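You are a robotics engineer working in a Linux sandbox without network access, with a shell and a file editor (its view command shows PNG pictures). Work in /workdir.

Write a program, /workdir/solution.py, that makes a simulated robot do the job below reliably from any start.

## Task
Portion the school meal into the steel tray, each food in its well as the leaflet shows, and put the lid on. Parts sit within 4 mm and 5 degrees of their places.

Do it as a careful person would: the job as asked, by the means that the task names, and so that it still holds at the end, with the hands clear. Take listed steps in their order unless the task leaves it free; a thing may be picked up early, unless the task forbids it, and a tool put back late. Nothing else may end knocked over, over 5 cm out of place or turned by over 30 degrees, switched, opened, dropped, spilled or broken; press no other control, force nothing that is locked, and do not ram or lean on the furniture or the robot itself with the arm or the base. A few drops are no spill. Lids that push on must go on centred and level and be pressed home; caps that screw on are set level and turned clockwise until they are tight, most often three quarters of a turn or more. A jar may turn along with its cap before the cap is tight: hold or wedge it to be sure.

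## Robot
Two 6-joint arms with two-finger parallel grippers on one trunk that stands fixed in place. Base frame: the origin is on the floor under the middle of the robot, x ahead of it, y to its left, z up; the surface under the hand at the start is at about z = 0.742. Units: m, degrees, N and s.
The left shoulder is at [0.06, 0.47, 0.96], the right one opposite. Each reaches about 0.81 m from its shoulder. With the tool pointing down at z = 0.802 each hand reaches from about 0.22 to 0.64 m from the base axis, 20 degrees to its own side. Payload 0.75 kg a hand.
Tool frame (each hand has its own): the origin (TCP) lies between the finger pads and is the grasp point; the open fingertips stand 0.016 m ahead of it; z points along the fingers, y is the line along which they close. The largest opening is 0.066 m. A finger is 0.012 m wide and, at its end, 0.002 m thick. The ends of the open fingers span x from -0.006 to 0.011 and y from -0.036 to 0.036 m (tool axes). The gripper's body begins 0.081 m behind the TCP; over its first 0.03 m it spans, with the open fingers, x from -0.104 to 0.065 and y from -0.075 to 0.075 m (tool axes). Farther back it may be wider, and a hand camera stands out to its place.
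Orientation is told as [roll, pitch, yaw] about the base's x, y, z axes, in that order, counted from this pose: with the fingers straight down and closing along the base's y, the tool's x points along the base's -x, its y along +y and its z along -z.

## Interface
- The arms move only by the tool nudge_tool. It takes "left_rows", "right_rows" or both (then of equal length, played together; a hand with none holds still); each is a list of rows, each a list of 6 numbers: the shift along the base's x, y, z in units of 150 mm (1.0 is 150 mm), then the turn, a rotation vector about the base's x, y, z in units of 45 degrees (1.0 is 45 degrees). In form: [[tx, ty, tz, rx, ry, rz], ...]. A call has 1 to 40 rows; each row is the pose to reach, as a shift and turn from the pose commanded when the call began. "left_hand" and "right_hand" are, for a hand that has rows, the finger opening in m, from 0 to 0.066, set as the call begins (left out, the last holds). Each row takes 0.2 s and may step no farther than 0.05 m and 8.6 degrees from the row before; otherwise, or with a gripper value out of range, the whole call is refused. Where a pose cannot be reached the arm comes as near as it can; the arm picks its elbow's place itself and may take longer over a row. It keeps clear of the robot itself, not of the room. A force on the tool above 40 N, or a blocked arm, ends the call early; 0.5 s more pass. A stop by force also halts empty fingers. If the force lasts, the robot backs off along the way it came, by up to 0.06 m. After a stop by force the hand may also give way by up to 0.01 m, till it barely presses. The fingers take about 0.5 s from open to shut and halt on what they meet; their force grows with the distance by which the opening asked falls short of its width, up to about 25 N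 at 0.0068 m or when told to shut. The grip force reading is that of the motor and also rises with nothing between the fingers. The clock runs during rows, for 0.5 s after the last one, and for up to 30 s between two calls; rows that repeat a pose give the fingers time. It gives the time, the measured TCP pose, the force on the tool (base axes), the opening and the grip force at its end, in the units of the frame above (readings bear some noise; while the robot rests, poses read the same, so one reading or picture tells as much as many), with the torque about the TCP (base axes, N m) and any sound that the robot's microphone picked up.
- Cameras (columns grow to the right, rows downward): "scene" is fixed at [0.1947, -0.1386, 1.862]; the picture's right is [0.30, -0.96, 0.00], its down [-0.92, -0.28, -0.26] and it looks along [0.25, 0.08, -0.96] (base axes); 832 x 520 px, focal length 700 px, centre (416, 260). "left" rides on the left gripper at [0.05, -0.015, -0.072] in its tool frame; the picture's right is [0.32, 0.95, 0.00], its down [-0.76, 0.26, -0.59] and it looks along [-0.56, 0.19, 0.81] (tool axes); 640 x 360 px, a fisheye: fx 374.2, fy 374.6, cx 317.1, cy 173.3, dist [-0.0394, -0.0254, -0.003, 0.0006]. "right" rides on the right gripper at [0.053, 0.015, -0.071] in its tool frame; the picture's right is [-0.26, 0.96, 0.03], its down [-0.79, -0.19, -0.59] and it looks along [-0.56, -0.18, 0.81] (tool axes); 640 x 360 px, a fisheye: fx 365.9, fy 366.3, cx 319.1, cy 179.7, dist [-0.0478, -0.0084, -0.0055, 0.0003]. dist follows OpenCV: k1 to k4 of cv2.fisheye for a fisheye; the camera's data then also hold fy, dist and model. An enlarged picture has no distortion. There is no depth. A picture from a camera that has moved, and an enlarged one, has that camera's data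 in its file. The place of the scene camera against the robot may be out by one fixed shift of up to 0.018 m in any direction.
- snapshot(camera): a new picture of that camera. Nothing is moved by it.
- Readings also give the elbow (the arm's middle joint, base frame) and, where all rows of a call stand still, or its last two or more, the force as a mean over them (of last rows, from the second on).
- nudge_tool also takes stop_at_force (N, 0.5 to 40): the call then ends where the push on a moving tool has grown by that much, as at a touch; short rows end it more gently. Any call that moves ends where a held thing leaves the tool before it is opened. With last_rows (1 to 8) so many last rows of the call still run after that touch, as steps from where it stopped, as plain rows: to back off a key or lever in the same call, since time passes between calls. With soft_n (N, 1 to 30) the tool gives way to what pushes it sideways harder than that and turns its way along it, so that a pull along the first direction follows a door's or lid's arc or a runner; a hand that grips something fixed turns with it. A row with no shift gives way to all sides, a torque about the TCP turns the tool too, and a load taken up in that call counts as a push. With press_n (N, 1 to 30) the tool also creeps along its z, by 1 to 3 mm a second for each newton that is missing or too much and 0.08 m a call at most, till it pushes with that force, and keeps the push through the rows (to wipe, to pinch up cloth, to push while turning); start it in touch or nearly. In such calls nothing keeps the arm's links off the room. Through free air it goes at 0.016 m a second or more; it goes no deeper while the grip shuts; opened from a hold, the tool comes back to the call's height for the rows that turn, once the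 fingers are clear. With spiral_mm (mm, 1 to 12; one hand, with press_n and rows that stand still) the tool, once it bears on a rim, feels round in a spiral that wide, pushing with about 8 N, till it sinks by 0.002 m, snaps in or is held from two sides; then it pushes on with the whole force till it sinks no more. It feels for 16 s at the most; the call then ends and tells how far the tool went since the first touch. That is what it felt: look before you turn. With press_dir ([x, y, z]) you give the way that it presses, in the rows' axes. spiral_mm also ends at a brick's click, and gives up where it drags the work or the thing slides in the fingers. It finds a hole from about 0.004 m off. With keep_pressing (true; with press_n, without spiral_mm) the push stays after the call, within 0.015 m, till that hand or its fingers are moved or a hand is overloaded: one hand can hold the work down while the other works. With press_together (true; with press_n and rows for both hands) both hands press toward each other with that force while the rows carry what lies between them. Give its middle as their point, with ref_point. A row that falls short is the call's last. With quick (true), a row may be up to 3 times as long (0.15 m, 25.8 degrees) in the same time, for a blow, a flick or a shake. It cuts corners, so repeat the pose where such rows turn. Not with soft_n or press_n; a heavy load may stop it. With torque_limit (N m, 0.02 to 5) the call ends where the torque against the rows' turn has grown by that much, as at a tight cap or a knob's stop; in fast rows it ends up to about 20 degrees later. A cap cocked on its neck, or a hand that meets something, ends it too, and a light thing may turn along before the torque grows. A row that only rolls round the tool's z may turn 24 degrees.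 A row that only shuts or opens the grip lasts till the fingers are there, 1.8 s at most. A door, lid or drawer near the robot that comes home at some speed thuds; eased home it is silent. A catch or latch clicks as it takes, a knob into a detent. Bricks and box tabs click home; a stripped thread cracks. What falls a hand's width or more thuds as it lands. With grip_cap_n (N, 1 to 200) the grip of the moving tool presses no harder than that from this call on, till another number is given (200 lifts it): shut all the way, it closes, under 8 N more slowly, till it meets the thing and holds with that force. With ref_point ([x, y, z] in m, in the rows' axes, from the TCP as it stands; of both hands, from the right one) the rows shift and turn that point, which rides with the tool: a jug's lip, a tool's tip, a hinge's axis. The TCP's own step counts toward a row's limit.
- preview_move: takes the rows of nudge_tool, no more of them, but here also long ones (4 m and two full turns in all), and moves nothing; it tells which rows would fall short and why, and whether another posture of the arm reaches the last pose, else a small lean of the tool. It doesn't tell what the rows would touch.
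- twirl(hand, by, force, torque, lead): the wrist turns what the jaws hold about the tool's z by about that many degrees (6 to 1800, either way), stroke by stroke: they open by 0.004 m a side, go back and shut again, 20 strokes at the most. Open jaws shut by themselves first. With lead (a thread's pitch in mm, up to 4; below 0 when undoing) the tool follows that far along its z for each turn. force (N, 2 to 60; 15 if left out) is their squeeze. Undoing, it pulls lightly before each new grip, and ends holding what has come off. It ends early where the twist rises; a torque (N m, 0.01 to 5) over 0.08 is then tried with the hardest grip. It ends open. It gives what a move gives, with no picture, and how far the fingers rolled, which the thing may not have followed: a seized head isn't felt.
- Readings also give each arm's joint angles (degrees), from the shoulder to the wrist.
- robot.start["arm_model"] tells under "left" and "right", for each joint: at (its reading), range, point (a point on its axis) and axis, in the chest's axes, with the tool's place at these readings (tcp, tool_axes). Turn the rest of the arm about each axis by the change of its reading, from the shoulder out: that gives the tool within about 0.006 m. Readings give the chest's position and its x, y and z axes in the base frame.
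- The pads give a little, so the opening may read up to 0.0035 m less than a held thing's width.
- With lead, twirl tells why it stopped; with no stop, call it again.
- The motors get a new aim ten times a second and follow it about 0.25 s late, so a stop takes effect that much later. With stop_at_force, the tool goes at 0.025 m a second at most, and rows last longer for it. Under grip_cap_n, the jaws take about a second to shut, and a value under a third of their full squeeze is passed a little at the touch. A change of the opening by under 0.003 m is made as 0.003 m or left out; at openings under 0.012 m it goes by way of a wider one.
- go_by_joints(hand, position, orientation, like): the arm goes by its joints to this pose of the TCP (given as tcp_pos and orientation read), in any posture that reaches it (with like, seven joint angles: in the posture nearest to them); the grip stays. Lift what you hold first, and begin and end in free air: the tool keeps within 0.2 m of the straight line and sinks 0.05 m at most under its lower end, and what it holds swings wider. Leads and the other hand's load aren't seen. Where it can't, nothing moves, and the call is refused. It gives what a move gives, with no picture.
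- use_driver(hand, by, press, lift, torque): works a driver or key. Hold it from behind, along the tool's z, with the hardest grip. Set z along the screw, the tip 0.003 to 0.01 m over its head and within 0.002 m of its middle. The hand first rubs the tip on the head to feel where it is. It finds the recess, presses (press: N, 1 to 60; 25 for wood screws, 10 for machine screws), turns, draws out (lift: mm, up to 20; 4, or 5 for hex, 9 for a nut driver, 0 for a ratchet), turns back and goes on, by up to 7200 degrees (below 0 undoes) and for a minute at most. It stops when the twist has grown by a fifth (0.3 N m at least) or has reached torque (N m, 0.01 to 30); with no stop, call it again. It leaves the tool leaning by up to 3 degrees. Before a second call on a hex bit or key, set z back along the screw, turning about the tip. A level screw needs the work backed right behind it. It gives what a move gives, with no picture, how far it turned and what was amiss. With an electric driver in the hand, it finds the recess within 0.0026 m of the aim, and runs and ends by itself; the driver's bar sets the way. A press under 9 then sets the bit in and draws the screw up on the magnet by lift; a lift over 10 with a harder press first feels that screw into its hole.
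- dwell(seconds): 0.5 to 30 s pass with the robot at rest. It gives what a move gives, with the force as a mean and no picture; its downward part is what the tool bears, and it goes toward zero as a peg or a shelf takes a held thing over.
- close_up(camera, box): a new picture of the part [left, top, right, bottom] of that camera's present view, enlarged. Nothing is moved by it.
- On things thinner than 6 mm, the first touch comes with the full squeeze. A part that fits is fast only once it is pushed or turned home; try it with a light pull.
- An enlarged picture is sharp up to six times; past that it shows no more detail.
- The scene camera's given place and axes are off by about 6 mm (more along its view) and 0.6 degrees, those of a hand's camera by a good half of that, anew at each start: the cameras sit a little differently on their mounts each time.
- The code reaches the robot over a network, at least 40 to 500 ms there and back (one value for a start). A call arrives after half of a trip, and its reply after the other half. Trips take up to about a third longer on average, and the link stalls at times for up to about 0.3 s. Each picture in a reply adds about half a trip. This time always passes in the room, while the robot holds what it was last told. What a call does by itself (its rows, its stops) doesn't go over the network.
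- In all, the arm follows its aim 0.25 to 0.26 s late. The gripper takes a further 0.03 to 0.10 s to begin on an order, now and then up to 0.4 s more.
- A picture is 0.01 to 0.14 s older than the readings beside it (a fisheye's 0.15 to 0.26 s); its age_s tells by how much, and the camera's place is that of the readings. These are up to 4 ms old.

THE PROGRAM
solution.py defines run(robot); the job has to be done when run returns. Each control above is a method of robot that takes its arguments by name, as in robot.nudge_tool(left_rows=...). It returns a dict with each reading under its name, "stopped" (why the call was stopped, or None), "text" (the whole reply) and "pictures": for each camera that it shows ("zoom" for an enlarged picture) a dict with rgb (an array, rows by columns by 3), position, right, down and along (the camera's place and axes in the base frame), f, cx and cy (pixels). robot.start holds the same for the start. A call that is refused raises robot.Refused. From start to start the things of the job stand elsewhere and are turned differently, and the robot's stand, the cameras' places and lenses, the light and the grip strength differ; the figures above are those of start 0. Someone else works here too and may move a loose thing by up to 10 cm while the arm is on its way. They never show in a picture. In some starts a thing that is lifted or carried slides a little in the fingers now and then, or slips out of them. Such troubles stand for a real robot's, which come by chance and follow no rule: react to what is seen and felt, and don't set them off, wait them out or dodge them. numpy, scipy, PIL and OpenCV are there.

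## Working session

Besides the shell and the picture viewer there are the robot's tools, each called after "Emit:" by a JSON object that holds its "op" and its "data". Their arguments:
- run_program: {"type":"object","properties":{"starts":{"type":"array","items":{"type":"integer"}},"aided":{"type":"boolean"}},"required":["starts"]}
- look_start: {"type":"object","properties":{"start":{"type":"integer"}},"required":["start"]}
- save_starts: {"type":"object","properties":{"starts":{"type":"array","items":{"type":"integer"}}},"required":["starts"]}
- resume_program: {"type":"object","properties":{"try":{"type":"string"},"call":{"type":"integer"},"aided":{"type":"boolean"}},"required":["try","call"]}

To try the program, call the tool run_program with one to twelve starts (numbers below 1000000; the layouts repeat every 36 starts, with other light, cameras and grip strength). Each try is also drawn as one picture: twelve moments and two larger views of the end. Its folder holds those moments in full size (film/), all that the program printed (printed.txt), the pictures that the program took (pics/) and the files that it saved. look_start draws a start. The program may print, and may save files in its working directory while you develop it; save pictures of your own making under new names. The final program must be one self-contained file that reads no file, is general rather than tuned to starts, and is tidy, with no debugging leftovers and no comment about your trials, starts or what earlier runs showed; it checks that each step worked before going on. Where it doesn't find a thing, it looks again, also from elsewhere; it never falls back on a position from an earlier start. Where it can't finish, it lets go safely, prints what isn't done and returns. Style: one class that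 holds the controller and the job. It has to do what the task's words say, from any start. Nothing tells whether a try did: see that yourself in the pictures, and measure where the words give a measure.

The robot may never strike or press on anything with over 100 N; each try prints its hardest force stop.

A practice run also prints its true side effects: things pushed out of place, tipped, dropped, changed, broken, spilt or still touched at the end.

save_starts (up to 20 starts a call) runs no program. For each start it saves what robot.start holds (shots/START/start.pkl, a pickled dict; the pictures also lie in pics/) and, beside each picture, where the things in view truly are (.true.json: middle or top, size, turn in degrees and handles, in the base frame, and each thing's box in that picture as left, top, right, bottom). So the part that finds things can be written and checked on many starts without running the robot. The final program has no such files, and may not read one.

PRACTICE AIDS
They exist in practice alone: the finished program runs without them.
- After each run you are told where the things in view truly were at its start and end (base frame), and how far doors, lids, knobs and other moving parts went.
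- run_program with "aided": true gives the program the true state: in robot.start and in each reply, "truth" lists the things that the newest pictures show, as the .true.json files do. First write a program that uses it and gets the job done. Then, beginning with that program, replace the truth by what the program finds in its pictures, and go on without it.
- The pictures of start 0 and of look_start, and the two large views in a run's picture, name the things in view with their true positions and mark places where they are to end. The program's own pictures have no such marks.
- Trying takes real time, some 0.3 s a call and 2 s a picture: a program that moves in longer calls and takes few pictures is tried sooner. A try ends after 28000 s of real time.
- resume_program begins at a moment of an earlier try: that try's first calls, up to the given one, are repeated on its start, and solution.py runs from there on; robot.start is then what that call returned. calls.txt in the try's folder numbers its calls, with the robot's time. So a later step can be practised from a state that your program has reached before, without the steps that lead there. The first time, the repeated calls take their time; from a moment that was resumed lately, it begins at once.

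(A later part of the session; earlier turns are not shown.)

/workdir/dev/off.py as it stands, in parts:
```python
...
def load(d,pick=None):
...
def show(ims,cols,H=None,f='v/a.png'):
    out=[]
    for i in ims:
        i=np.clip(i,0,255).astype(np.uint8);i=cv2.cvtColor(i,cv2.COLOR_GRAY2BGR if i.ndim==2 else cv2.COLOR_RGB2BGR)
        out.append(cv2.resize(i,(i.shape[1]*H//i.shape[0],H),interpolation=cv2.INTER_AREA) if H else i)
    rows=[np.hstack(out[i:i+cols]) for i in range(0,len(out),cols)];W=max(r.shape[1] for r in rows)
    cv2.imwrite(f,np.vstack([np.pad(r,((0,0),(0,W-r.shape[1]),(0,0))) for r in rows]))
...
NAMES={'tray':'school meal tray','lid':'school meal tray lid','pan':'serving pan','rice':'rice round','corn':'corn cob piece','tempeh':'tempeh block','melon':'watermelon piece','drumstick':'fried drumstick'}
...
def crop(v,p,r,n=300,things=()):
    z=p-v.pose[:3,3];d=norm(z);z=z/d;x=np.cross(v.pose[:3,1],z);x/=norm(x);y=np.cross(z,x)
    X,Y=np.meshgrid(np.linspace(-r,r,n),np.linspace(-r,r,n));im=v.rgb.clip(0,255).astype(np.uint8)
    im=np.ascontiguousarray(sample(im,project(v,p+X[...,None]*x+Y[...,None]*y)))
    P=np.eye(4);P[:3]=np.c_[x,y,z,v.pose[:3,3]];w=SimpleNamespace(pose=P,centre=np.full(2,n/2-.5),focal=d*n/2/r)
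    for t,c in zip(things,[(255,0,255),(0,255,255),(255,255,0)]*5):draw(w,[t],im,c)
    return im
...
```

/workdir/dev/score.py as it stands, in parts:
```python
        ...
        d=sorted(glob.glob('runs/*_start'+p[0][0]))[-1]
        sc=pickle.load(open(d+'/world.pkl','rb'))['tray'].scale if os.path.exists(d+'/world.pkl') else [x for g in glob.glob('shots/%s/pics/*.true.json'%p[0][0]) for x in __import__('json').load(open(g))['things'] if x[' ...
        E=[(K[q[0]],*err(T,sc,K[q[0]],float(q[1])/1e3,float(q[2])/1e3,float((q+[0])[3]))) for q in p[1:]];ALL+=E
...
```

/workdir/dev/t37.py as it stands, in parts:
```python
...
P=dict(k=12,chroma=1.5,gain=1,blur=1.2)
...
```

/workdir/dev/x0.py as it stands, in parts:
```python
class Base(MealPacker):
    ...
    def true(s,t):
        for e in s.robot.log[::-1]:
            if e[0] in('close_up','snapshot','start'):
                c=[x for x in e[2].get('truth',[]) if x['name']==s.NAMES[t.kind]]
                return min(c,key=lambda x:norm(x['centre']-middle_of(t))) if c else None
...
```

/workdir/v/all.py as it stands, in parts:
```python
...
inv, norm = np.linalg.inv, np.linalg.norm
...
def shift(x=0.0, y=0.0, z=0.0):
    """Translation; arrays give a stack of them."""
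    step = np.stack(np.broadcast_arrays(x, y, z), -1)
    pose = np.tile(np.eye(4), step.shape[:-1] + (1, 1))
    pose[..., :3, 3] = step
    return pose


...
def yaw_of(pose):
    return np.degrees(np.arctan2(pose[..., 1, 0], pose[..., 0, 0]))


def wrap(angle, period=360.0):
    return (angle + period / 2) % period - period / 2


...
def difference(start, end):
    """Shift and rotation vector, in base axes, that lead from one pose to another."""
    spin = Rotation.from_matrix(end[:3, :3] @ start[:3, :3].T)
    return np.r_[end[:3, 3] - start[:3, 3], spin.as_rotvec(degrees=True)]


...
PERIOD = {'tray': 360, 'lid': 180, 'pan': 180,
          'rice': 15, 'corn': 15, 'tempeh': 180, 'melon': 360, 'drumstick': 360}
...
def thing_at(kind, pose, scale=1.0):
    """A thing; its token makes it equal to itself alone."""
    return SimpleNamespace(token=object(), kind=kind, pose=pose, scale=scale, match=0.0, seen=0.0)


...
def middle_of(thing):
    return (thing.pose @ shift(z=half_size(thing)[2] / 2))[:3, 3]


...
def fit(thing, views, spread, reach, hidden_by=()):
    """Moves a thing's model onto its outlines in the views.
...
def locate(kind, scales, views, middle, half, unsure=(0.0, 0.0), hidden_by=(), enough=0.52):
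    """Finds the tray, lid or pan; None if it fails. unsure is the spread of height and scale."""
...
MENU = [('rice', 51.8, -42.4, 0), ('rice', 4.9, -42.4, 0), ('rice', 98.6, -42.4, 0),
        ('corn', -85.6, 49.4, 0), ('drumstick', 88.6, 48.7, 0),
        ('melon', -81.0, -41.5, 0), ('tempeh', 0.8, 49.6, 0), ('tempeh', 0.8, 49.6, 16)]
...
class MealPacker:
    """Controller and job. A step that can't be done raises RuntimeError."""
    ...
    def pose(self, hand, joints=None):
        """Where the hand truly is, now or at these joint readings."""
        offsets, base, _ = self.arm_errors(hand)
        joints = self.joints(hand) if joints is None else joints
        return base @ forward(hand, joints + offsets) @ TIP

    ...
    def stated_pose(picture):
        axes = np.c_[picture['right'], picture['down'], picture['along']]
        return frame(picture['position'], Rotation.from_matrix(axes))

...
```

Emit:
{"op": "run_program", "data": {"starts": [757,762,767,772,779,786]}}

```text
start 757: the program ran to its end; ended at 1652 s after 640 calls; force stops 0; side effects: none; picture: runs/055_start757/film.png
truly, at the start (base frame, m): school meal tray middle [0.461, -0.2, 0.758], turned -74.0 degrees; rice round middle [0.333, 0.206, 0.758], turned 37.0 degrees; rice round middle [0.337, 0.151, 0.758], turned 144.0 degrees; rice round middle [0.339, 0.068, 0.758], turned -163.0 degrees; tempeh block middle [0.433, 0.223, 0.749], turned -17.0 degrees; tempeh block middle [0.438, 0.142, 0.749], turned 66.0 degrees; fried drumstick middle [0.515, 0.162, 0.755], turned 34.0 degrees; corn cob piece middle [0.413, 0.034, 0.758], turned 170.0 degrees; watermelon piece middle [0.511, 0.074, 0.752], turned -78.0 degrees; school meal tray lid middle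 [0.539, -0.507, 0.79], turned 156.0 degrees; serving pan middle [0.429, 0.133, 0.748], turned -88.0 degrees
truly, at the end (base frame, m): school meal tray middle [0.462, -0.196, 0.758], turned -76.0 degrees; rice round middle [0.477, -0.234, 0.758], turned -100.0 degrees; rice round middle [0.564, -0.212, 0.758], turned 101.0 degrees; rice round middle [0.522, -0.222, 0.758], turned 32.0 degrees; tempeh block middle [0.451, -0.147, 0.748], turned -166.0 degrees; tempeh block middle [0.45, -0.148, 0.764], turned 11.0 degrees; fried drumstick middle [0.533, -0.128, 0.754], turned 17.0 degrees; corn cob piece middle [0.368, -0.169, 0.757], turned 83.0 degrees; watermelon piece middle [0.395, -0.256, 0.751], turned -75.0 degrees; school meal tray lid middle [0.463, -0.195, 0.782], turned 105.0 degrees
The meal is packed.

start 762: the program ran to its end; ended at 1773 s after 658 calls; force stops 0; side effects: none; picture: runs/055_start762/film.png
truly, at the start (base frame, m): school meal tray middle [0.525, -0.151, 0.752], turned -80.0 degrees; rice round middle [0.514, 0.091, 0.752], turned 128.0 degrees; rice round middle [0.424, 0.103, 0.752], turned -23.0 degrees; rice round middle [0.434, 0.025, 0.752], turned 121.0 degrees; tempeh block middle [0.472, 0.199, 0.742], turned -31.0 degrees; tempeh block middle [0.489, 0.141, 0.742], turned 15.0 degrees; fried drumstick middle [0.557, 0.209, 0.748], turned 67.0 degrees; corn cob piece middle [0.381, 0.178, 0.751], turned 39.0 degrees; watermelon piece middle [0.589, 0.141, 0.745], turned -16.0 degrees; school meal tray lid middle [0.575, -0.437, 0.783], turned 127.0 degrees; serving pan middle [0.489, 0.141, 0.741], turned -73.0 degrees
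truly, at the end (base frame, m): school meal tray middle [0.516, -0.202, 0.752], turned -53.0 degrees; rice round middle [0.617, -0.177, 0.751], turned 105.0 degrees; rice round middle [0.545, -0.232, 0.751], turned 90.0 degrees; rice round middle [0.582, -0.204, 0.751], turned 57.0 degrees; tempeh block middle [0.487, -0.162, 0.741], turned -145.0 degrees; tempeh block middle [0.487, -0.162, 0.757], turned -145.0 degrees; fried drumstick middle [0.557, -0.113, 0.748], turned 38.0 degrees; corn cob piece middle [0.419, -0.213, 0.75], turned -42.0 degrees; watermelon piece middle [0.476, -0.281, 0.745], turned -55.0 degrees; school meal tray lid middle [0.517, -0.203, 0.775], turned 126.0 degrees
The meal is packed.

start 767: the program ran to its end; ended at 1778 s after 660 calls; force stops 0; side effects: none; picture: runs/055_start767/film.png
truly, at the start (base frame, m): school meal tray middle [0.421, -0.13, 0.768], turned 14.0 degrees; rice round middle [0.301, 0.311, 0.768], turned -155.0 degrees; rice round middle [0.356, 0.151, 0.768], turned -146.0 degrees; rice round middle [0.425, 0.17, 0.768], turned -136.0 degrees; tempeh block middle [0.39, 0.338, 0.758], turned -178.0 degrees; tempeh block middle [0.408, 0.262, 0.758], turned 22.0 degrees; fried drumstick middle [0.52, 0.304, 0.764], turned -179.0 degrees; corn cob piece middle [0.328, 0.238, 0.767], turned -167.0 degrees; watermelon piece middle [0.515, 0.211, 0.761], turned 21.0 degrees; school meal tray lid middle [0.535, -0.438, 0.8], turned 179.0 degrees; serving pan middle [0.423, 0.239, 0.757], turned -79.0 degrees
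truly, at the end (base frame, m): school meal tray middle [0.422, -0.131, 0.768], turned 15.0 degrees; rice round middle [0.462, -0.116, 0.767], turned 55.0 degrees; rice round middle [0.449, -0.071, 0.767], turned -176.0 degrees; rice round middle [0.437, -0.027, 0.767], turned 0.0 degrees; tempeh block middle [0.376, -0.143, 0.773], turned -75.0 degrees; tempeh block middle [0.374, -0.144, 0.757], turned 103.0 degrees; fried drumstick middle [0.354, -0.058, 0.763], turned 105.0 degrees; corn cob piece middle [0.396, -0.226, 0.766], turned 170.0 degrees; watermelon piece middle [0.483, -0.198, 0.76], turned 15.0 degrees; school meal tray lid middle [0.423, -0.13, 0.792], turned -165.0 degrees
The meal is packed.

start 772: the program ran to its end; ended at 2271 s after 737 calls; force stops 0; side effects: none; picture: runs/055_start772/film.png
truly, at the start (base frame, m): school meal tray middle [0.574, -0.24, 0.756], turned -59.0 degrees; rice round middle [0.44, 0.201, 0.756], turned -100.0 degrees; rice round middle [0.418, 0.147, 0.756], turned 130.0 degrees; rice round middle [0.45, 0.03, 0.756], turned 116.0 degrees; tempeh block middle [0.499, 0.234, 0.746], turned -29.0 degrees; tempeh block middle [0.537, 0.152, 0.746], turned -50.0 degrees; fried drumstick middle [0.609, 0.081, 0.753], turned -64.0 degrees; corn cob piece middle [0.526, 0.069, 0.755], turned -37.0 degrees; watermelon piece middle [0.612, 0.213, 0.749], turned 176.0 degrees; school meal tray lid middle [0.601, -0.466, 0.788], turned -10.0 degrees; serving pan middle [0.526, 0.139, 0.745], turned -85.0 degrees
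truly, at the end (base frame, m): school meal tray middle [0.491, -0.2, 0.756], turned -65.0 degrees; rice round middle [0.595, -0.197, 0.755], turned -136.0 degrees; rice round middle [0.515, -0.234, 0.755], turned -35.0 degrees; rice round middle [0.556, -0.215, 0.755], turned 107.0 degrees; tempeh block middle [0.47, -0.155, 0.745], turned -156.0 degrees; tempeh block middle [0.471, -0.155, 0.761], turned -156.0 degrees; fried drumstick middle [0.55, -0.121, 0.752], turned 26.0 degrees; corn cob piece middle [0.393, -0.19, 0.754], turned -140.0 degrees; watermelon piece middle [0.436, -0.271, 0.748], turned -64.0 degrees; school meal tray lid middle [0.49, -0.203, 0.78], turned -65.0 degrees
The meal is packed.

start 779: the program ran to its end; ended at 1436 s after 551 calls; force stops 0; side effects: none; picture: runs/055_start779/film.png
truly, at the start (base frame, m): school meal tray middle [0.432, -0.182, 0.757], turned -64.0 degrees; rice round middle [0.296, 0.248, 0.757], turned -95.0 degrees; rice round middle [0.292, 0.145, 0.757], turned 73.0 degrees; rice round middle [0.295, 0.08, 0.757], turned 54.0 degrees; tempeh block middle [0.393, 0.207, 0.747], turned -78.0 degrees; tempeh block middle [0.377, 0.124, 0.747], turned 40.0 degrees; fried drumstick middle [0.508, 0.075, 0.753], turned 31.0 degrees; corn cob piece middle [0.365, 0.057, 0.756], turned 146.0 degrees; watermelon piece middle [0.49, 0.178, 0.75], turned -41.0 degrees; school meal tray lid middle [0.411, -0.503, 0.788], turned -22.0 degrees; serving pan middle [0.395, 0.147, 0.746], turned -93.0 degrees
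truly, at the end (base frame, m): school meal tray middle [0.429, -0.193, 0.757], turned -28.0 degrees; rice round middle [0.509, -0.13, 0.756], turned -89.0 degrees; rice round middle [0.467, -0.209, 0.756], turned -143.0 degrees; rice round middle [0.489, -0.169, 0.756], turned 5.0 degrees; tempeh block middle [0.386, -0.171, 0.746], turned -120.0 degrees; tempeh block middle [0.387, -0.172, 0.762], turned 61.0 degrees; fried drumstick middle [0.428, -0.097, 0.753], turned 63.0 degrees; corn cob piece middle [0.347, -0.245, 0.755], turned 158.0 degrees; watermelon piece middle [0.428, -0.281, 0.749], turned -28.0 degrees; school meal tray lid middle [0.427, -0.193, 0.78], turned -28.0 degrees; lid stand middle [0.406, -0.517, 0.761], turned -76.0 degrees
The meal is packed.

start 786: the program ran to its end; ended at 1539 s after 573 calls; force stops 0; side effects: none; picture: runs/055_start786/film.png
truly, at the start (base frame, m): school meal tray middle [0.327, -0.286, 0.762], turned -16.0 degrees; rice round middle [0.398, 0.142, 0.762], turned 140.0 degrees; rice round middle [0.374, 0.09, 0.762], turned 121.0 degrees; rice round middle [0.357, 0.021, 0.762], turned -165.0 degrees; tempeh block middle [0.458, 0.129, 0.752], turned 39.0 degrees; tempeh block middle [0.475, 0.041, 0.752], turned -90.0 degrees; fried drumstick middle [0.541, 0.054, 0.758], turned 32.0 degrees; corn cob piece middle [0.432, -0.026, 0.761], turned -76.0 degrees; watermelon piece middle [0.511, -0.025, 0.755], turned 40.0 degrees; school meal tray lid middle [0.333, -0.579, 0.794], turned -92.0 degrees; serving pan middle [0.459, 0.055, 0.75], turned -107.0 degrees; leaflet middle [0.71, -0.347, 0.871], turned -101.0 degrees
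truly, at the end (base frame, m): school meal tray middle [0.388, -0.288, 0.762], turned -56.0 degrees; rice round middle [0.493, -0.269, 0.761], turned 116.0 degrees; rice round middle [0.415, -0.321, 0.761], turned -130.0 degrees; rice round middle [0.454, -0.294, 0.761], turned 144.0 degrees; tempeh block middle [0.36, -0.247, 0.767], turned -146.0 degrees; tempeh block middle [0.361, -0.246, 0.751], turned -147.0 degrees; fried drumstick middle [0.434, -0.199, 0.758], turned 34.0 degrees; watermelon piece middle [0.343, -0.368, 0.754], turned -56.0 degrees; school meal tray lid middle [0.386, -0.29, 0.786], turned -56.0 degrees; lid stand middle [0.342, -0.589, 0.766], turned -91.0 degrees
The meal is packed.
```

Emit:
{"op": "save_starts", "data": {"starts": [757,762,767,772,779,786]}}

```text
shots/757: start.pkl, pics/000_scene.true.json, pics/000_right.true.json, pics/000_left.true.json
shots/762: start.pkl, pics/000_scene.true.json, pics/000_right.true.json, pics/000_left.true.json
shots/767: start.pkl, pics/000_scene.true.json, pics/000_right.true.json, pics/000_left.true.json
shots/772: start.pkl, pics/000_scene.true.json, pics/000_right.true.json, pics/000_left.true.json
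shots/779: start.pkl, pics/000_scene.true.json, pics/000_right.true.json, pics/000_left.true.json
shots/786: start.pkl, pics/000_scene.true.json, pics/000_right.true.json, pics/000_left.true.json
```

```bash
cd /workdir/dev && cat >> ends.txt <<'EOF'
757 462 -196 -76; r 477 -234; r 564 -212; r 522 -222; t 451 -147 -166; t 450 -148 11; d 533 -128 17; c 368 -169; m 395 -256 -75; l 463 -195 105
762 516 -202 -53; r 617 -177; r 545 -232; r 582 -204; t 487 -162 -145; t 487 -162 -145; d 557 -113 38; c 419 -213; m 476 -281 -55; l 517 -203 126
767 422 -131 15; r 462 -116; r 449 -71; r 437 -27; t 376 -143 -75; t 374 -144 103; d 354 -58 105; c 396 -226; m 483 -198 15; l 423 -130 -165
772 491 -200 -65; r 595 -197; r 515 -234; r 556 -215; t 470 -155 -156; t 471 -155 -156; d 550 -121 26; c 393 -190; m 436 -271 -64; l 490 -203 -65
779 429 -193 -28; r 509 -130; r 467 -209; r 489 -169; t 386 -171 -120; t 387 -172 61; d 428 -97 63; c 347 -245; m 428 -281 -28; l 427 -193 -28
786 388 -288 -56; r 493 -269; r 415 -321; r 454 -294; t 360 -247 -146; t 361 -246 -147; d 434 -199 34; m 343 -368 -56; l 386 -290 -56
EOF
python score.py - < ends.txt | tail -11; cp ../solution.py ../v/final_c12a.py
```

```text
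757 sc0.982 r1.4 r2.0 r2.3 t1.7/0 t1.0/3 d1.4/3 c0.6 m1.1/1 l1.4/1 r[1.2 1.9]
762 sc0.972 r0.5 r0.7 r1.4 t1.4/2 t1.4/2 d1.3/1 c1.7 m1.8/2 l1.4/1
767 sc0.996 r0.5 r0.8 r1.5 t1.8/0 t0.7/2 d1.8/0 c0.7 m0.0/0 l1.4/0
772 sc0.986 r1.4 r3.0 r1.8 t1.0/1 t0.6/1 d1.3/1 c1.8 m0.2/1 l3.2/0 r[2.8 0.8] l[-2.2 -2.3]
779 sc0.961 r1.3 r0.8 r1.0 t1.4/2 t1.8/1 d0.8/1 c2.0 m0.6/0 l2.0/0
786 sc1.000 r0.8 r0.7 r0.6 t0.8/0 t0.7/1 d0.5/0 m1.4/0 l2.8/0 l[-2.8 -0.5]
rice 36 [0.1 0.1 0. ] [1.1 0.9 0. ]
corn 10 [-0.4  0.8  0. ] [1.4 1.6 0. ]
tempeh 24 [-0.1  0.4 -1.2] [0.9 0.9 0.7]
melon 11 [-0.5 -0.   0.2] [0.6 0.9 0.8]
drumstick 11 [ 0.2 -0.6  1.4] [1.  0.9 1. ]
```

```bash
cd /workdir/dev && cat > t112.py <<'EOF'
"""unaided runs: measure all foods in the last hand picture of the open tray. args: start numbers"""
from off import *
import json
ims=[]
for s in sys.argv[1:]:
    d=sorted(glob.glob('runs/*_start'+s))[-1];t=[list(map(float,l.split(';')[0].split()[1:])) for l in open('dev/ends.txt') if l.split()[0]==s][-1]
    tt=[x for g in glob.glob('shots/%s/pics/*.true.json'%s) for x in json.load(open(g))['things'] if x['name']==NAMES['tray']][0];sc=tt['size'][1]/.285;z=tt['foot_top_z'][0]
    mid=np.array([t[0]/1e3,t[1]/1e3,z]);n=0
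    for f in sorted(glob.glob(d+'/pics/*_zoom.json'),key=lambda f:-int(os.path.basename(f).split('_')[0]))[:60]:
        c=json.load(open(f));P=MealPacker.stated_pose(c)
        if not 1.0<P[2,3]<1.3:continue
        rgb=cv2.imread(f[:-4]+'png')[...,::-1].astype(np.float32)
        v=SimpleNamespace(pose=P,focal=c['f'],centre=np.array([c['cx'],c['cy']])-.5,rgb=rgb,mask=np.ones(rgb.shape[:2],np.uint8))
        tray=locate('tray',[sc],[v],mid,(.25,.25),(.01,0),enough=.4)
        if not tray or abs(wrap(yaw_of(tray.pose)-t[2]-90))>15:continue
        for r in(.008,.004):tray=fit(tray,[v],(.004,.004,.01,3,3,2,0),r)
        if tray.match<.6:continue
        o=[];F=[]
        for k,x,y,zz in MENU[:6]+MENU[7:]:
            p=tray.pose@shift(*np.array([x,y,zz+4])*sc/1e3);g=fit(thing_at(k,p,sc),[v],(.003,.003,0,0,0,4*(PERIOD[k]>15),0),.006);F.append(thing_at(k,p,sc));e=difference(p,g.pose)
            o.append('%s%.1f/%.0f(%.1f)'%(k[0],1e3*norm(e[:3]),abs(e[5]),g.match))
        print(s,os.path.basename(f),'%.2f'%tray.match,*o);n+=1
        if n==1:ims.append(crop(v,middle_of(tray),.17,450,F))
        if n==2:break
show(ims,3)
EOF
python t112.py 741 755 786
```

```text
741 544_zoom.json 0.89 r1.3/0(0.9) r0.9/0(1.0) r0.6/0(0.8) c2.2/0(0.9) d1.8/2(0.9) m1.3/0(1.0) t1.8/1(1.0)
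741 542_zoom.json 0.92 r1.2/0(0.9) r0.8/0(0.8) r0.6/0(0.8) c2.2/0(0.9) d1.7/2(0.9) m1.5/0(1.0) t1.8/0(1.0)
755 556_zoom.json 0.84 r1.6/0(0.9) r1.6/0(0.9) r0.4/0(0.9) c0.1/0(0.9) d0.9/1(0.9) m0.8/0(1.0) t0.7/0(1.0)
755 554_zoom.json 0.84 r1.3/0(0.9) r1.8/0(1.0) r0.6/0(0.9) c0.5/0(0.9) d0.9/1(1.0) m1.2/0(1.0) t0.7/0(1.0)
786 548_zoom.json 0.78 r1.1/0(0.8) r0.7/0(0.9) r0.5/0(0.9) c1.4/0(0.9) d0.3/0(1.0) m0.5/0(1.0) t0.8/0(1.0)
786 546_zoom.json 0.83 r1.3/0(0.8) r0.7/0(0.9) r0.7/0(0.9) c1.5/0(1.0) d0.4/0(0.9) m0.2/0(1.0) t0.4/0(1.0)
```

View /workdir/v/a.png

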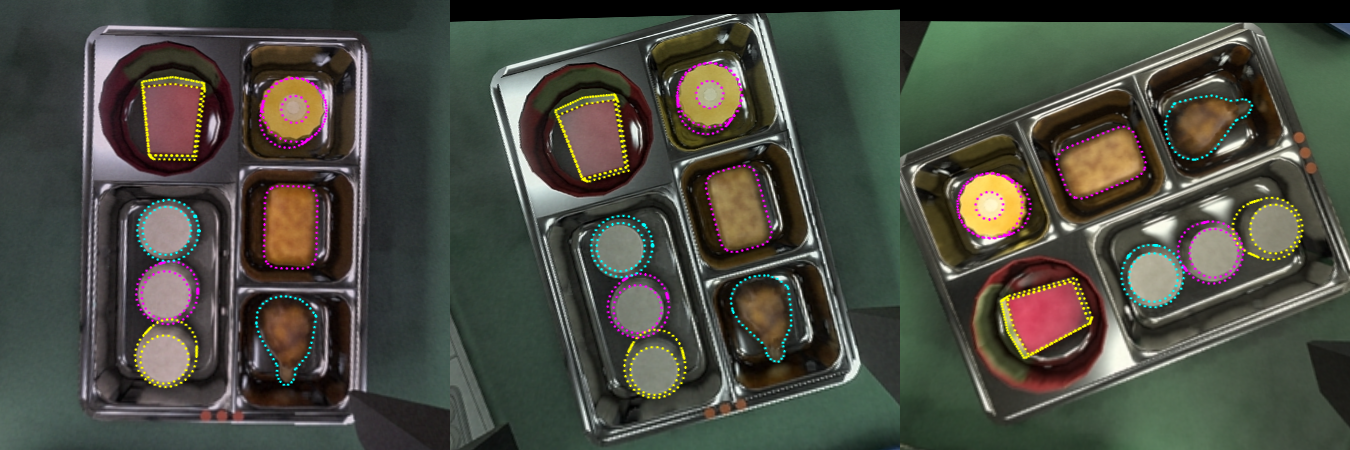

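Emit:
{"op": "run_program", "data": {"starts": [794,795,796,797,800,801]}}

```text
start 794: the program ran to its end; ended at 1858 s after 683 calls; force stops 0; side effects: none; picture: runs/057_start794/film.png
truly, at the start (base frame, m): school meal tray middle [0.593, -0.12, 0.768], turned -64.0 degrees; rice round middle [0.362, 0.231, 0.769], turned -65.0 degrees; rice round middle [0.351, 0.123, 0.769], turned -179.0 degrees; rice round middle [0.377, 0.051, 0.769], turned -37.0 degrees; tempeh block middle [0.437, 0.239, 0.759], turned -47.0 degrees; tempeh block middle [0.449, 0.168, 0.759], turned 152.0 degrees; fried drumstick middle [0.589, 0.154, 0.765], turned 119.0 degrees; corn cob piece middle [0.492, 0.113, 0.768], turned 27.0 degrees; watermelon piece middle [0.527, 0.262, 0.762], turned 177.0 degrees; school meal tray lid middle [0.741, -0.439, 0.799], turned -24.0 degrees; serving pan middle [0.468, 0.173, 0.758], turned -73.0 degrees; serving glove box middle [0.68, 0.43, 0.776], turned -78.0 degrees
truly, at the end (base frame, m): school meal tray middle [0.515, -0.168, 0.768], turned 21.0 degrees; rice round middle [0.551, -0.148, 0.767], turned -48.0 degrees; rice round middle [0.518, -0.063, 0.767], turned -121.0 degrees; rice round middle [0.534, -0.106, 0.767], turned -55.0 degrees; tempeh block middle [0.47, -0.183, 0.773], turned -72.0 degrees; tempeh block middle [0.469, -0.185, 0.758], turned 113.0 degrees; fried drumstick middle [0.439, -0.105, 0.764], turned 112.0 degrees; corn cob piece middle [0.501, -0.261, 0.767], turned 6.0 degrees; watermelon piece middle [0.581, -0.227, 0.761], turned 22.0 degrees; school meal tray lid middle [0.514, -0.168, 0.791], turned 21.0 degrees
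The meal is packed.

start 795: the program ran to its end; ended at 1972 s after 711 calls; force stops 0; side effects: none; picture: runs/057_start795/film.png
truly, at the start (base frame, m): school meal tray middle [0.589, -0.205, 0.766], turned 7.0 degrees; rice round middle [0.346, 0.169, 0.767], turned -84.0 degrees; rice round middle [0.353, 0.057, 0.767], turned -65.0 degrees; rice round middle [0.462, 0.016, 0.767], turned 8.0 degrees; tempeh block middle [0.454, 0.156, 0.757], turned -166.0 degrees; tempeh block middle [0.436, 0.089, 0.757], turned -114.0 degrees; fried drumstick middle [0.55, 0.165, 0.763], turned 114.0 degrees; corn cob piece middle [0.368, -0.023, 0.766], turned 179.0 degrees; watermelon piece middle [0.538, 0.027, 0.76], turned 112.0 degrees; school meal tray lid middle [0.534, -0.544, 0.798], turned 113.0 degrees; serving pan middle [0.447, 0.084, 0.756], turned -82.0 degrees
truly, at the end (base frame, m): school meal tray middle [0.551, -0.235, 0.766], turned 8.0 degrees; rice round middle [0.575, -0.136, 0.766], turned -57.0 degrees; rice round middle [0.582, -0.179, 0.766], turned -106.0 degrees; rice round middle [0.591, -0.224, 0.766], turned 79.0 degrees; tempeh block middle [0.502, -0.24, 0.756], turned -83.0 degrees; tempeh block middle [0.503, -0.241, 0.772], turned 96.0 degrees; fried drumstick middle [0.491, -0.158, 0.762], turned 101.0 degrees; corn cob piece middle [0.517, -0.323, 0.765], turned -3.0 degrees; watermelon piece middle [0.602, -0.307, 0.759], turned 9.0 degrees; school meal tray lid middle [0.55, -0.237, 0.79], turned -172.0 degrees
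The meal is packed.

start 796: the program ran to its end; ended at 1801 s after 701 calls; force stops 0; side effects: none; picture: runs/057_start796/film.png
truly, at the start (base frame, m): school meal tray middle [0.499, -0.202, 0.768], turned 16.0 degrees; rice round middle [0.392, 0.105, 0.769], turned 165.0 degrees; rice round middle [0.274, 0.242, 0.769], turned -49.0 degrees; rice round middle [0.326, 0.064, 0.769], turned 67.0 degrees; tempeh block middle [0.348, 0.233, 0.759], turned -116.0 degrees; tempeh block middle [0.387, 0.176, 0.759], turned 103.0 degrees; fried drumstick middle [0.46, 0.242, 0.765], turned 61.0 degrees; corn cob piece middle [0.299, 0.165, 0.768], turned -46.0 degrees; watermelon piece middle [0.501, 0.174, 0.762], turned -109.0 degrees; school meal tray lid middle [0.579, -0.514, 0.801], turned -57.0 degrees; serving pan middle [0.387, 0.176, 0.758], turned -73.0 degrees
truly, at the end (base frame, m): school meal tray middle [0.435, -0.208, 0.768], turned -1.0 degrees; rice round middle [0.478, -0.205, 0.768], turned -3.0 degrees; rice round middle [0.478, -0.111, 0.768], turned 75.0 degrees; rice round middle [0.478, -0.158, 0.768], turned 44.0 degrees; tempeh block middle [0.384, -0.208, 0.774], turned -92.0 degrees; tempeh block middle [0.384, -0.209, 0.758], turned 88.0 degrees; fried drumstick middle [0.387, -0.121, 0.764], turned 91.0 degrees; corn cob piece middle [0.384, -0.293, 0.767], turned -151.0 degrees; watermelon piece middle [0.477, -0.291, 0.761], turned 0.0 degrees; school meal tray lid middle [0.433, -0.209, 0.793], turned -1.0 degrees
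The meal is packed.

start 797: the program ran to its end; ended at 1581 s after 606 calls; force stops 0; side effects: none; picture: runs/057_start797/film.png
truly, at the start (base frame, m): school meal tray middle [0.375, -0.369, 0.771], turned -145.0 degrees; rice round middle [0.406, 0.072, 0.771], turned -120.0 degrees; rice round middle [0.369, 0.021, 0.771], turned 148.0 degrees; rice round middle [0.333, -0.069, 0.771], turned 22.0 degrees; tempeh block middle [0.489, 0.043, 0.761], turned -53.0 degrees; tempeh block middle [0.463, -0.037, 0.761], turned -170.0 degrees; fried drumstick middle [0.604, -0.023, 0.767], turned 74.0 degrees; corn cob piece middle [0.427, -0.112, 0.77], turned 130.0 degrees; watermelon piece middle [0.545, -0.095, 0.764], turned 78.0 degrees; school meal tray lid middle [0.318, -0.631, 0.805], turned -2.0 degrees; serving pan middle [0.476, -0.028, 0.759], turned -107.0 degrees; leaflet middle [0.733, -0.394, 0.886], turned -94.0 degrees
truly, at the end (base frame, m): school meal tray middle [0.412, -0.346, 0.771], turned -105.0 degrees; rice round middle [0.498, -0.413, 0.771], turned -178.0 degrees; rice round middle [0.454, -0.402, 0.771], turned 113.0 degrees; rice round middle [0.407, -0.388, 0.771], turned -52.0 degrees; tempeh block middle [0.426, -0.297, 0.777], turned -15.0 degrees; tempeh block middle [0.425, -0.296, 0.76], turned -15.0 degrees; fried drumstick middle [0.513, -0.32, 0.767], turned -14.0 degrees; corn cob piece middle [0.339, -0.274, 0.77], turned -152.0 degrees; watermelon piece middle [0.32, -0.366, 0.764], turned -105.0 degrees; school meal tray lid middle [0.414, -0.347, 0.796], turned 76.0 degrees; lid stand middle [0.319, -0.649, 0.776], turned -116.0 degrees
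Trouble: the drumstick does not lie as it was put
The meal is packed.

start 800: the program ran to its end; ended at 2015 s after 713 calls; force stops 0; side effects: none; picture: runs/057_start800/film.png
truly, at the start (base frame, m): school meal tray middle [0.454, -0.199, 0.759], turned 22.0 degrees; rice round middle [0.494, 0.079, 0.759], turned 106.0 degrees; rice round middle [0.396, 0.13, 0.759], turned 67.0 degrees; rice round middle [0.415, 0.065, 0.759], turned 88.0 degrees; tempeh block middle [0.497, 0.228, 0.749], turned 46.0 degrees; tempeh block middle [0.503, 0.156, 0.749], turned -81.0 degrees; fried drumstick middle [0.571, 0.122, 0.756], turned -53.0 degrees; corn cob piece middle [0.383, 0.202, 0.758], turned -70.0 degrees; watermelon piece middle [0.589, 0.196, 0.752], turned -169.0 degrees; school meal tray lid middle [0.529, -0.516, 0.791], turned 30.0 degrees; serving pan middle [0.502, 0.145, 0.748], turned -79.0 degrees
truly, at the end (base frame, m): school meal tray middle [0.46, -0.193, 0.759], turned 22.0 degrees; rice round middle [0.496, -0.173, 0.758], turned -39.0 degrees; rice round middle [0.461, -0.089, 0.758], turned 134.0 degrees; rice round middle [0.479, -0.13, 0.758], turned 74.0 degrees; tempeh block middle [0.415, -0.211, 0.765], turned 111.0 degrees; tempeh block middle [0.413, -0.211, 0.749], turned 111.0 degrees; fried drumstick middle [0.385, -0.131, 0.755], turned 112.0 degrees; corn cob piece middle [0.446, -0.289, 0.757], turned -65.0 degrees; watermelon piece middle [0.527, -0.252, 0.752], turned 22.0 degrees; school meal tray lid middle [0.462, -0.192, 0.783], turned 22.0 degrees
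The meal is packed.

start 801: the program ran to its end; ended at 2025 s after 775 calls; force stops 0; side effects: none; picture: runs/057_start801/film.png
truly, at the start (base frame, m): school meal tray middle [0.566, -0.137, 0.754], turned -149.0 degrees; rice round middle [0.426, 0.245, 0.754], turned -26.0 degrees; rice round middle [0.416, 0.174, 0.754], turned -174.0 degrees; rice round middle [0.413, 0.115, 0.754], turned -147.0 degrees; tempeh block middle [0.495, 0.291, 0.744], turned -17.0 degrees; tempeh block middle [0.491, 0.207, 0.744], turned -64.0 degrees; fried drumstick middle [0.601, 0.262, 0.75], turned 28.0 degrees; corn cob piece middle [0.491, 0.099, 0.753], turned 165.0 degrees; watermelon piece middle [0.618, 0.175, 0.747], turned -35.0 degrees; school meal tray lid middle [0.539, -0.46, 0.786], turned -103.0 degrees; serving pan middle [0.51, 0.192, 0.742], turned -88.0 degrees
truly, at the end (base frame, m): school meal tray middle [0.471, -0.196, 0.754], turned -138.0 degrees; rice round middle [0.505, -0.293, 0.753], turned -138.0 degrees; rice round middle [0.446, -0.227, 0.753], turned -137.0 degrees; rice round middle [0.475, -0.262, 0.753], turned 36.0 degrees; tempeh block middle [0.51, -0.163, 0.759], turned 130.0 degrees; tempeh block middle [0.508, -0.164, 0.743], turned 130.0 degrees; fried drumstick middle [0.564, -0.228, 0.75], turned -48.0 degrees; watermelon piece middle [0.389, -0.164, 0.746], turned -137.0 degrees; school meal tray lid middle [0.471, -0.197, 0.777], turned -138.0 degrees
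The meal is packed.
```

```bash
cd /workdir/dev && python - <<'EOF'
import json,glob
f=lambda s:[x for g in glob.glob('../shots/%s/pics/*.true.json'%s) for x in json.load(open(g))['things'] if x['name']=='school meal tray'][0]['size'][1]
print([(f(s),f(s%36)) for s in (720,727,734,741,748,755,757,762,779)])
EOF
sed -i "s|'shots/%s/pics/\*.true.json'%p\[0\]\[0\]|'shots/%d/pics/*.true.json'%(int(p[0][0])%36)|" score.py; sed -i "s|'shots/%s/pics/\*.true.json'%s|'shots/%d/pics/*.true.json'%(int(s)%36)|" t112.py
cat >> ends.txt <<'EOF'
794 515 -168 21; r 551 -148; r 518 -63; r 534 -106; t 470 -183 -72; t 469 -185 113; d 439 -105 112; c 501 -261; m 581 -227 22; l 514 -168 21
795 551 -235 8; r 575 -136; r 582 -179; r 591 -224; t 502 -240 -83; t 503 -241 96; d 491 -158 101; c 517 -323; m 602 -307 9; l 550 -237 -172
796 435 -208 -1; r 478 -205; r 478 -111; r 478 -158; t 384 -208 -92; t 384 -209 88; d 387 -121 91; c 384 -293; m 477 -291 0; l 433 -209 -1
797 412 -346 -105; r 498 -413; r 454 -402; r 407 -388; t 426 -297 -15; t 425 -296 -15; d 513 -320 -14; c 339 -274; m 320 -366 -105; l 414 -347 76
800 460 -193 22; r 496 -173; r 461 -89; r 479 -130; t 415 -211 111; t 413 -211 111; d 385 -131 112; c 446 -289; m 527 -252 22; l 462 -192 22
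801 471 -196 -138; r 505 -293; r 446 -227; r 475 -262; t 510 -163 130; t 508 -164 130; d 564 -228 -48; m 389 -164 -137; l 471 -197 -138
EOF
python score.py - < ends.txt | tail -11; python t112.py 801
```

```text
[(0.286, 0.286), (0.289, 0.289), (0.288, 0.288), (0.281, 0.281), (0.274, 0.274), (0.281, 0.281), (0.28, 0.28), (0.277, 0.277), (0.274, 0.274)]
794 sc0.961 r1.3 r2.6 r1.7 t1.7/3 t1.5/2 d2.3/1 c1.3 m1.1/1 l1.0/0 r[2.5 0.3] d[1.6 1.7]
795 sc0.961 r3.2 r2.7 r1.0 t2.1/1 t0.8/2 d2.0/3 c1.6 m0.8/1 l2.2/0 r[0.3 3.2] r[1.5 2.3] l[-1.8  1.3]
796 sc1.004 r1.0 r1.5 r1.1 t1.9/1 t2.7/1 d2.1/2 c0.2 m2.0/1 l2.2/0 t[-2.4  1.3] l[-1.  2.]
797 sc1.035 r1.9 r1.8 r2.4 t0.4/0 t1.0/0 d1.0/1 c0.6 m0.1/0 l2.2/1 r[1.3 2. ] l[ 2.2 -0.4]
800 sc0.975 r0.8 r1.5 r1.0 t0.4/1 t2.1/1 d1.1/0 c0.8 m1.2/0 l2.2/0 l[ 0.2 -2.2]
801 sc0.979 r2.3 r2.8 r1.3 t2.8/2 t0.7/2 d0.1/0 m1.4/1 l1.0/0 r[-1.3  1.9] r[1.8 2.2] t[1.1 2.6]
rice 54 [0.3 0.4 0. ] [1.1 1.  0. ]
corn 15 [-0.2  0.4  0. ] [1.2 1.5 0. ]
tempeh 36 [-0.1  0.6 -1.2] [1.  1.  0.9]
melon 17 [-0.5 -0.   0.4] [0.6 0.9 0.8]
drumstick 17 [ 0.1 -0.1  1.3] [1.  1.1 1. ]
801 746_zoom.json 0.87 r1.9/0(0.8) r2.1/0(0.9) r1.3/0(0.8) c1.4/0(1.0) d0.9/0(0.9) m1.0/1(0.9) t1.7/1(1.0)
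801 744_zoom.json 0.86 r2.1/0(0.9) r2.3/0(0.8) r1.3/0(0.8) c1.8/0(1.0) d1.4/0(0.9) m1.2/1(0.9) t1.7/1(1.0)
```

Emit:
{"op": "run_program", "data": {"starts": [802,804,805,807,809,810]}}

```text
start 802: the program ran to its end; ended at 1617 s after 679 calls; force stops 0; side effects: none; picture: runs/058_start802/film.png
truly, at the start (base frame, m): school meal tray middle [0.529, -0.219, 0.758], turned 89.0 degrees; rice round middle [0.313, 0.14, 0.758], turned -143.0 degrees; rice round middle [0.313, 0.068, 0.758], turned -7.0 degrees; rice round middle [0.427, -0.031, 0.758], turned -86.0 degrees; tempeh block middle [0.409, 0.156, 0.748], turned -45.0 degrees; tempeh block middle [0.414, 0.068, 0.748], turned 109.0 degrees; fried drumstick middle [0.533, 0.116, 0.755], turned -106.0 degrees; corn cob piece middle [0.349, -0.006, 0.757], turned 101.0 degrees; watermelon piece middle [0.509, 0.029, 0.751], turned 36.0 degrees; school meal tray lid middle [0.644, -0.557, 0.79], turned 98.0 degrees; serving pan middle [0.433, 0.075, 0.747], turned -85.0 degrees
truly, at the end (base frame, m): school meal tray middle [0.512, -0.234, 0.758], turned 47.0 degrees; rice round middle [0.468, -0.135, 0.757], turned -68.0 degrees; rice round middle [0.537, -0.2, 0.757], turned -119.0 degrees; rice round middle [0.504, -0.17, 0.757], turned -108.0 degrees; tempeh block middle [0.476, -0.271, 0.747], turned 136.0 degrees; tempeh block middle [0.479, -0.271, 0.763], turned 136.0 degrees; fried drumstick middle [0.414, -0.21, 0.754], turned 138.0 degrees; corn cob piece middle [0.542, -0.329, 0.756], turned -46.0 degrees; school meal tray lid middle [0.51, -0.235, 0.782], turned 47.0 degrees
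The meal is packed.

start 804: the program ran to its end; ended at 1986 s after 840 calls; force stops 0; side effects: none; picture: runs/058_start804/film.png
truly, at the start (base frame, m): school meal tray middle [0.512, -0.253, 0.754], turned 101.0 degrees; rice round middle [0.411, 0.126, 0.754], turned -6.0 degrees; rice round middle [0.413, 0.064, 0.754], turned -170.0 degrees; rice round middle [0.42, -0.026, 0.754], turned -96.0 degrees; tempeh block middle [0.497, 0.139, 0.744], turned -8.0 degrees; tempeh block middle [0.511, 0.066, 0.744], turned -76.0 degrees; fried drumstick middle [0.58, 0.113, 0.751], turned 20.0 degrees; corn cob piece middle [0.523, -0.019, 0.753], turned -149.0 degrees; watermelon piece middle [0.593, 0.031, 0.747], turned -52.0 degrees; school meal tray lid middle [0.438, -0.574, 0.788], turned -88.0 degrees; serving pan middle [0.518, 0.066, 0.742], turned -85.0 degrees
truly, at the end (base frame, m): school meal tray middle [0.507, -0.249, 0.754], turned 103.0 degrees; rice round middle [0.397, -0.229, 0.754], turned -37.0 degrees; rice round middle [0.493, -0.207, 0.754], turned 115.0 degrees; rice round middle [0.445, -0.216, 0.754], turned 10.0 degrees; tempeh block middle [0.518, -0.299, 0.743], turned -169.0 degrees; tempeh block middle [0.517, -0.298, 0.76], turned -168.0 degrees; fried drumstick middle [0.43, -0.317, 0.75], turned -168.0 degrees; watermelon piece middle [0.581, -0.188, 0.747], turned 103.0 degrees; school meal tray lid middle [0.506, -0.249, 0.779], turned -78.0 degrees; lid stand middle [0.448, -0.587, 0.759], turned -115.0 degrees
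The meal is packed.

start 805: the program ran to its end; ended at 2112 s after 817 calls; force stops 0; side effects: none; picture: runs/058_start805/film.png
truly, at the start (base frame, m): school meal tray middle [0.506, -0.189, 0.77], turned 67.0 degrees; rice round middle [0.416, 0.132, 0.77], turned 140.0 degrees; rice round middle [0.514, 0.099, 0.77], turned -123.0 degrees; rice round middle [0.446, 0.06, 0.77], turned -55.0 degrees; tempeh block middle [0.425, 0.257, 0.76], turned -156.0 degrees; tempeh block middle [0.476, 0.2, 0.76], turned 7.0 degrees; fried drumstick middle [0.547, 0.267, 0.767], turned -106.0 degrees; corn cob piece middle [0.388, 0.2, 0.769], turned -36.0 degrees; watermelon piece middle [0.569, 0.162, 0.764], turned -3.0 degrees; school meal tray lid middle [0.568, -0.426, 0.803], turned -70.0 degrees; serving pan middle [0.479, 0.183, 0.759], turned -63.0 degrees
truly, at the end (base frame, m): school meal tray middle [0.461, -0.196, 0.77], turned 88.0 degrees; rice round middle [0.457, -0.153, 0.77], turned 70.0 degrees; rice round middle [0.411, -0.151, 0.77], turned 105.0 degrees; tempeh block middle [0.459, -0.246, 0.776], turned -3.0 degrees; tempeh block middle [0.458, -0.247, 0.759], turned -4.0 degrees; fried drumstick middle [0.372, -0.241, 0.766], turned 178.0 degrees; corn cob piece middle [0.545, -0.249, 0.769], turned 23.0 degrees; watermelon piece middle [0.544, -0.158, 0.763], turned 89.0 degrees; school meal tray lid middle [0.46, -0.197, 0.794], turned -92.0 degrees
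The meal is packed.

start 807: the program ran to its end; ended at 2167 s after 794 calls; force stops 0; side effects: none; picture: runs/058_start807/film.png
truly, at the start (base frame, m): school meal tray middle [0.578, -0.147, 0.768], turned 148.0 degrees; rice round middle [0.528, 0.197, 0.768], turned -156.0 degrees; rice round middle [0.393, 0.185, 0.768], turned -161.0 degrees; rice round middle [0.373, 0.26, 0.768], turned -40.0 degrees; tempeh block middle [0.451, 0.311, 0.757], turned 152.0 degrees; tempeh block middle [0.468, 0.248, 0.757], turned 20.0 degrees; fried drumstick middle [0.588, 0.243, 0.764], turned 21.0 degrees; corn cob piece middle [0.447, 0.121, 0.767], turned 22.0 degrees; watermelon piece middle [0.532, 0.321, 0.761], turned 1.0 degrees; school meal tray lid middle [0.571, -0.427, 0.802], turned -62.0 degrees; serving pan middle [0.488, 0.245, 0.755], turned -52.0 degrees
truly, at the end (base frame, m): school meal tray middle [0.484, -0.152, 0.768], turned -169.0 degrees; rice round middle [0.442, -0.167, 0.767], turned -153.0 degrees; rice round middle [0.452, -0.211, 0.767], turned 150.0 degrees; rice round middle [0.461, -0.26, 0.767], turned 179.0 degrees; tempeh block middle [0.536, -0.142, 0.757], turned 101.0 degrees; tempeh block middle [0.534, -0.14, 0.774], turned -80.0 degrees; fried drumstick middle [0.552, -0.23, 0.764], turned -77.0 degrees; corn cob piece middle [0.517, -0.054, 0.766], turned -13.0 degrees; watermelon piece middle [0.427, -0.079, 0.76], turned -168.0 degrees; school meal tray lid middle [0.484, -0.154, 0.793], turned 11.0 degrees
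The meal is packed.

start 809: the program ran to its end; ended at 2717 s after 983 calls; force stops 0; side effects: none; picture: runs/058_start809/film.png
truly, at the start (base frame, m): school meal tray middle [0.397, -0.131, 0.753], turned -9.0 degrees; rice round middle [0.451, 0.296, 0.752], turned 152.0 degrees; rice round middle [0.453, 0.232, 0.752], turned -84.0 degrees; rice round middle [0.427, 0.145, 0.752], turned -154.0 degrees; tempeh block middle [0.557, 0.309, 0.742], turned 60.0 degrees; tempeh block middle [0.537, 0.232, 0.742], turned 29.0 degrees; fried drumstick middle [0.627, 0.174, 0.749], turned 155.0 degrees; corn cob piece middle [0.534, 0.124, 0.751], turned -121.0 degrees; watermelon piece middle [0.618, 0.248, 0.746], turned 102.0 degrees; school meal tray lid middle [0.391, -0.387, 0.785], turned 89.0 degrees; serving pan middle [0.539, 0.217, 0.741], turned -100.0 degrees; lid stand middle [0.377, -0.38, 0.757], turned -106.0 degrees
truly, at the end (base frame, m): school meal tray middle [0.396, -0.131, 0.753], turned -81.0 degrees; rice round middle [0.499, -0.158, 0.752], turned -96.0 degrees; rice round middle [0.407, -0.171, 0.752], turned 16.0 degrees; rice round middle [0.452, -0.165, 0.752], turned -120.0 degrees; tempeh block middle [0.388, -0.081, 0.758], turned 8.0 degrees; tempeh block middle [0.388, -0.08, 0.742], turned 7.0 degrees; fried drumstick middle [0.477, -0.071, 0.749], turned 9.0 degrees; corn cob piece middle [0.303, -0.095, 0.751], turned -102.0 degrees; watermelon piece middle [0.321, -0.184, 0.745], turned -82.0 degrees; school meal tray lid middle [0.394, -0.133, 0.777], turned 99.0 degrees
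Trouble: the tray is no longer where it was
The meal is packed.

start 810: the program ran to its end; ended at 1928 s after 688 calls; force stops 0; side effects: none; picture: runs/058_start810/film.png
truly, at the start (base frame, m): school meal tray middle [0.519, -0.24, 0.753], turned 25.0 degrees; rice round middle [0.423, 0.163, 0.752], turned 67.0 degrees; rice round middle [0.427, 0.067, 0.752], turned -153.0 degrees; rice round middle [0.427, 0.006, 0.752], turned -115.0 degrees; tempeh block middle [0.505, 0.198, 0.742], turned -87.0 degrees; tempeh block middle [0.515, 0.096, 0.742], turned 124.0 degrees; fried drumstick middle [0.591, 0.18, 0.749], turned -106.0 degrees; corn cob piece middle [0.543, 0.018, 0.751], turned -87.0 degrees; watermelon piece middle [0.623, 0.072, 0.746], turned -54.0 degrees; school meal tray lid middle [0.538, -0.594, 0.785], turned 10.0 degrees; serving pan middle [0.52, 0.107, 0.74], turned -77.0 degrees
truly, at the end (base frame, m): school meal tray middle [0.506, -0.243, 0.753], turned 20.0 degrees; rice round middle [0.514, -0.136, 0.752], turned 116.0 degrees; rice round middle [0.547, -0.224, 0.752], turned 78.0 degrees; rice round middle [0.53, -0.179, 0.752], turned -140.0 degrees; tempeh block middle [0.458, -0.26, 0.742], turned 108.0 degrees; fried drumstick middle [0.431, -0.177, 0.749], turned 111.0 degrees; watermelon piece middle [0.575, -0.306, 0.745], turned 21.0 degrees; school meal tray lid middle [0.506, -0.246, 0.777], turned 20.0 degrees
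The meal is packed.
```

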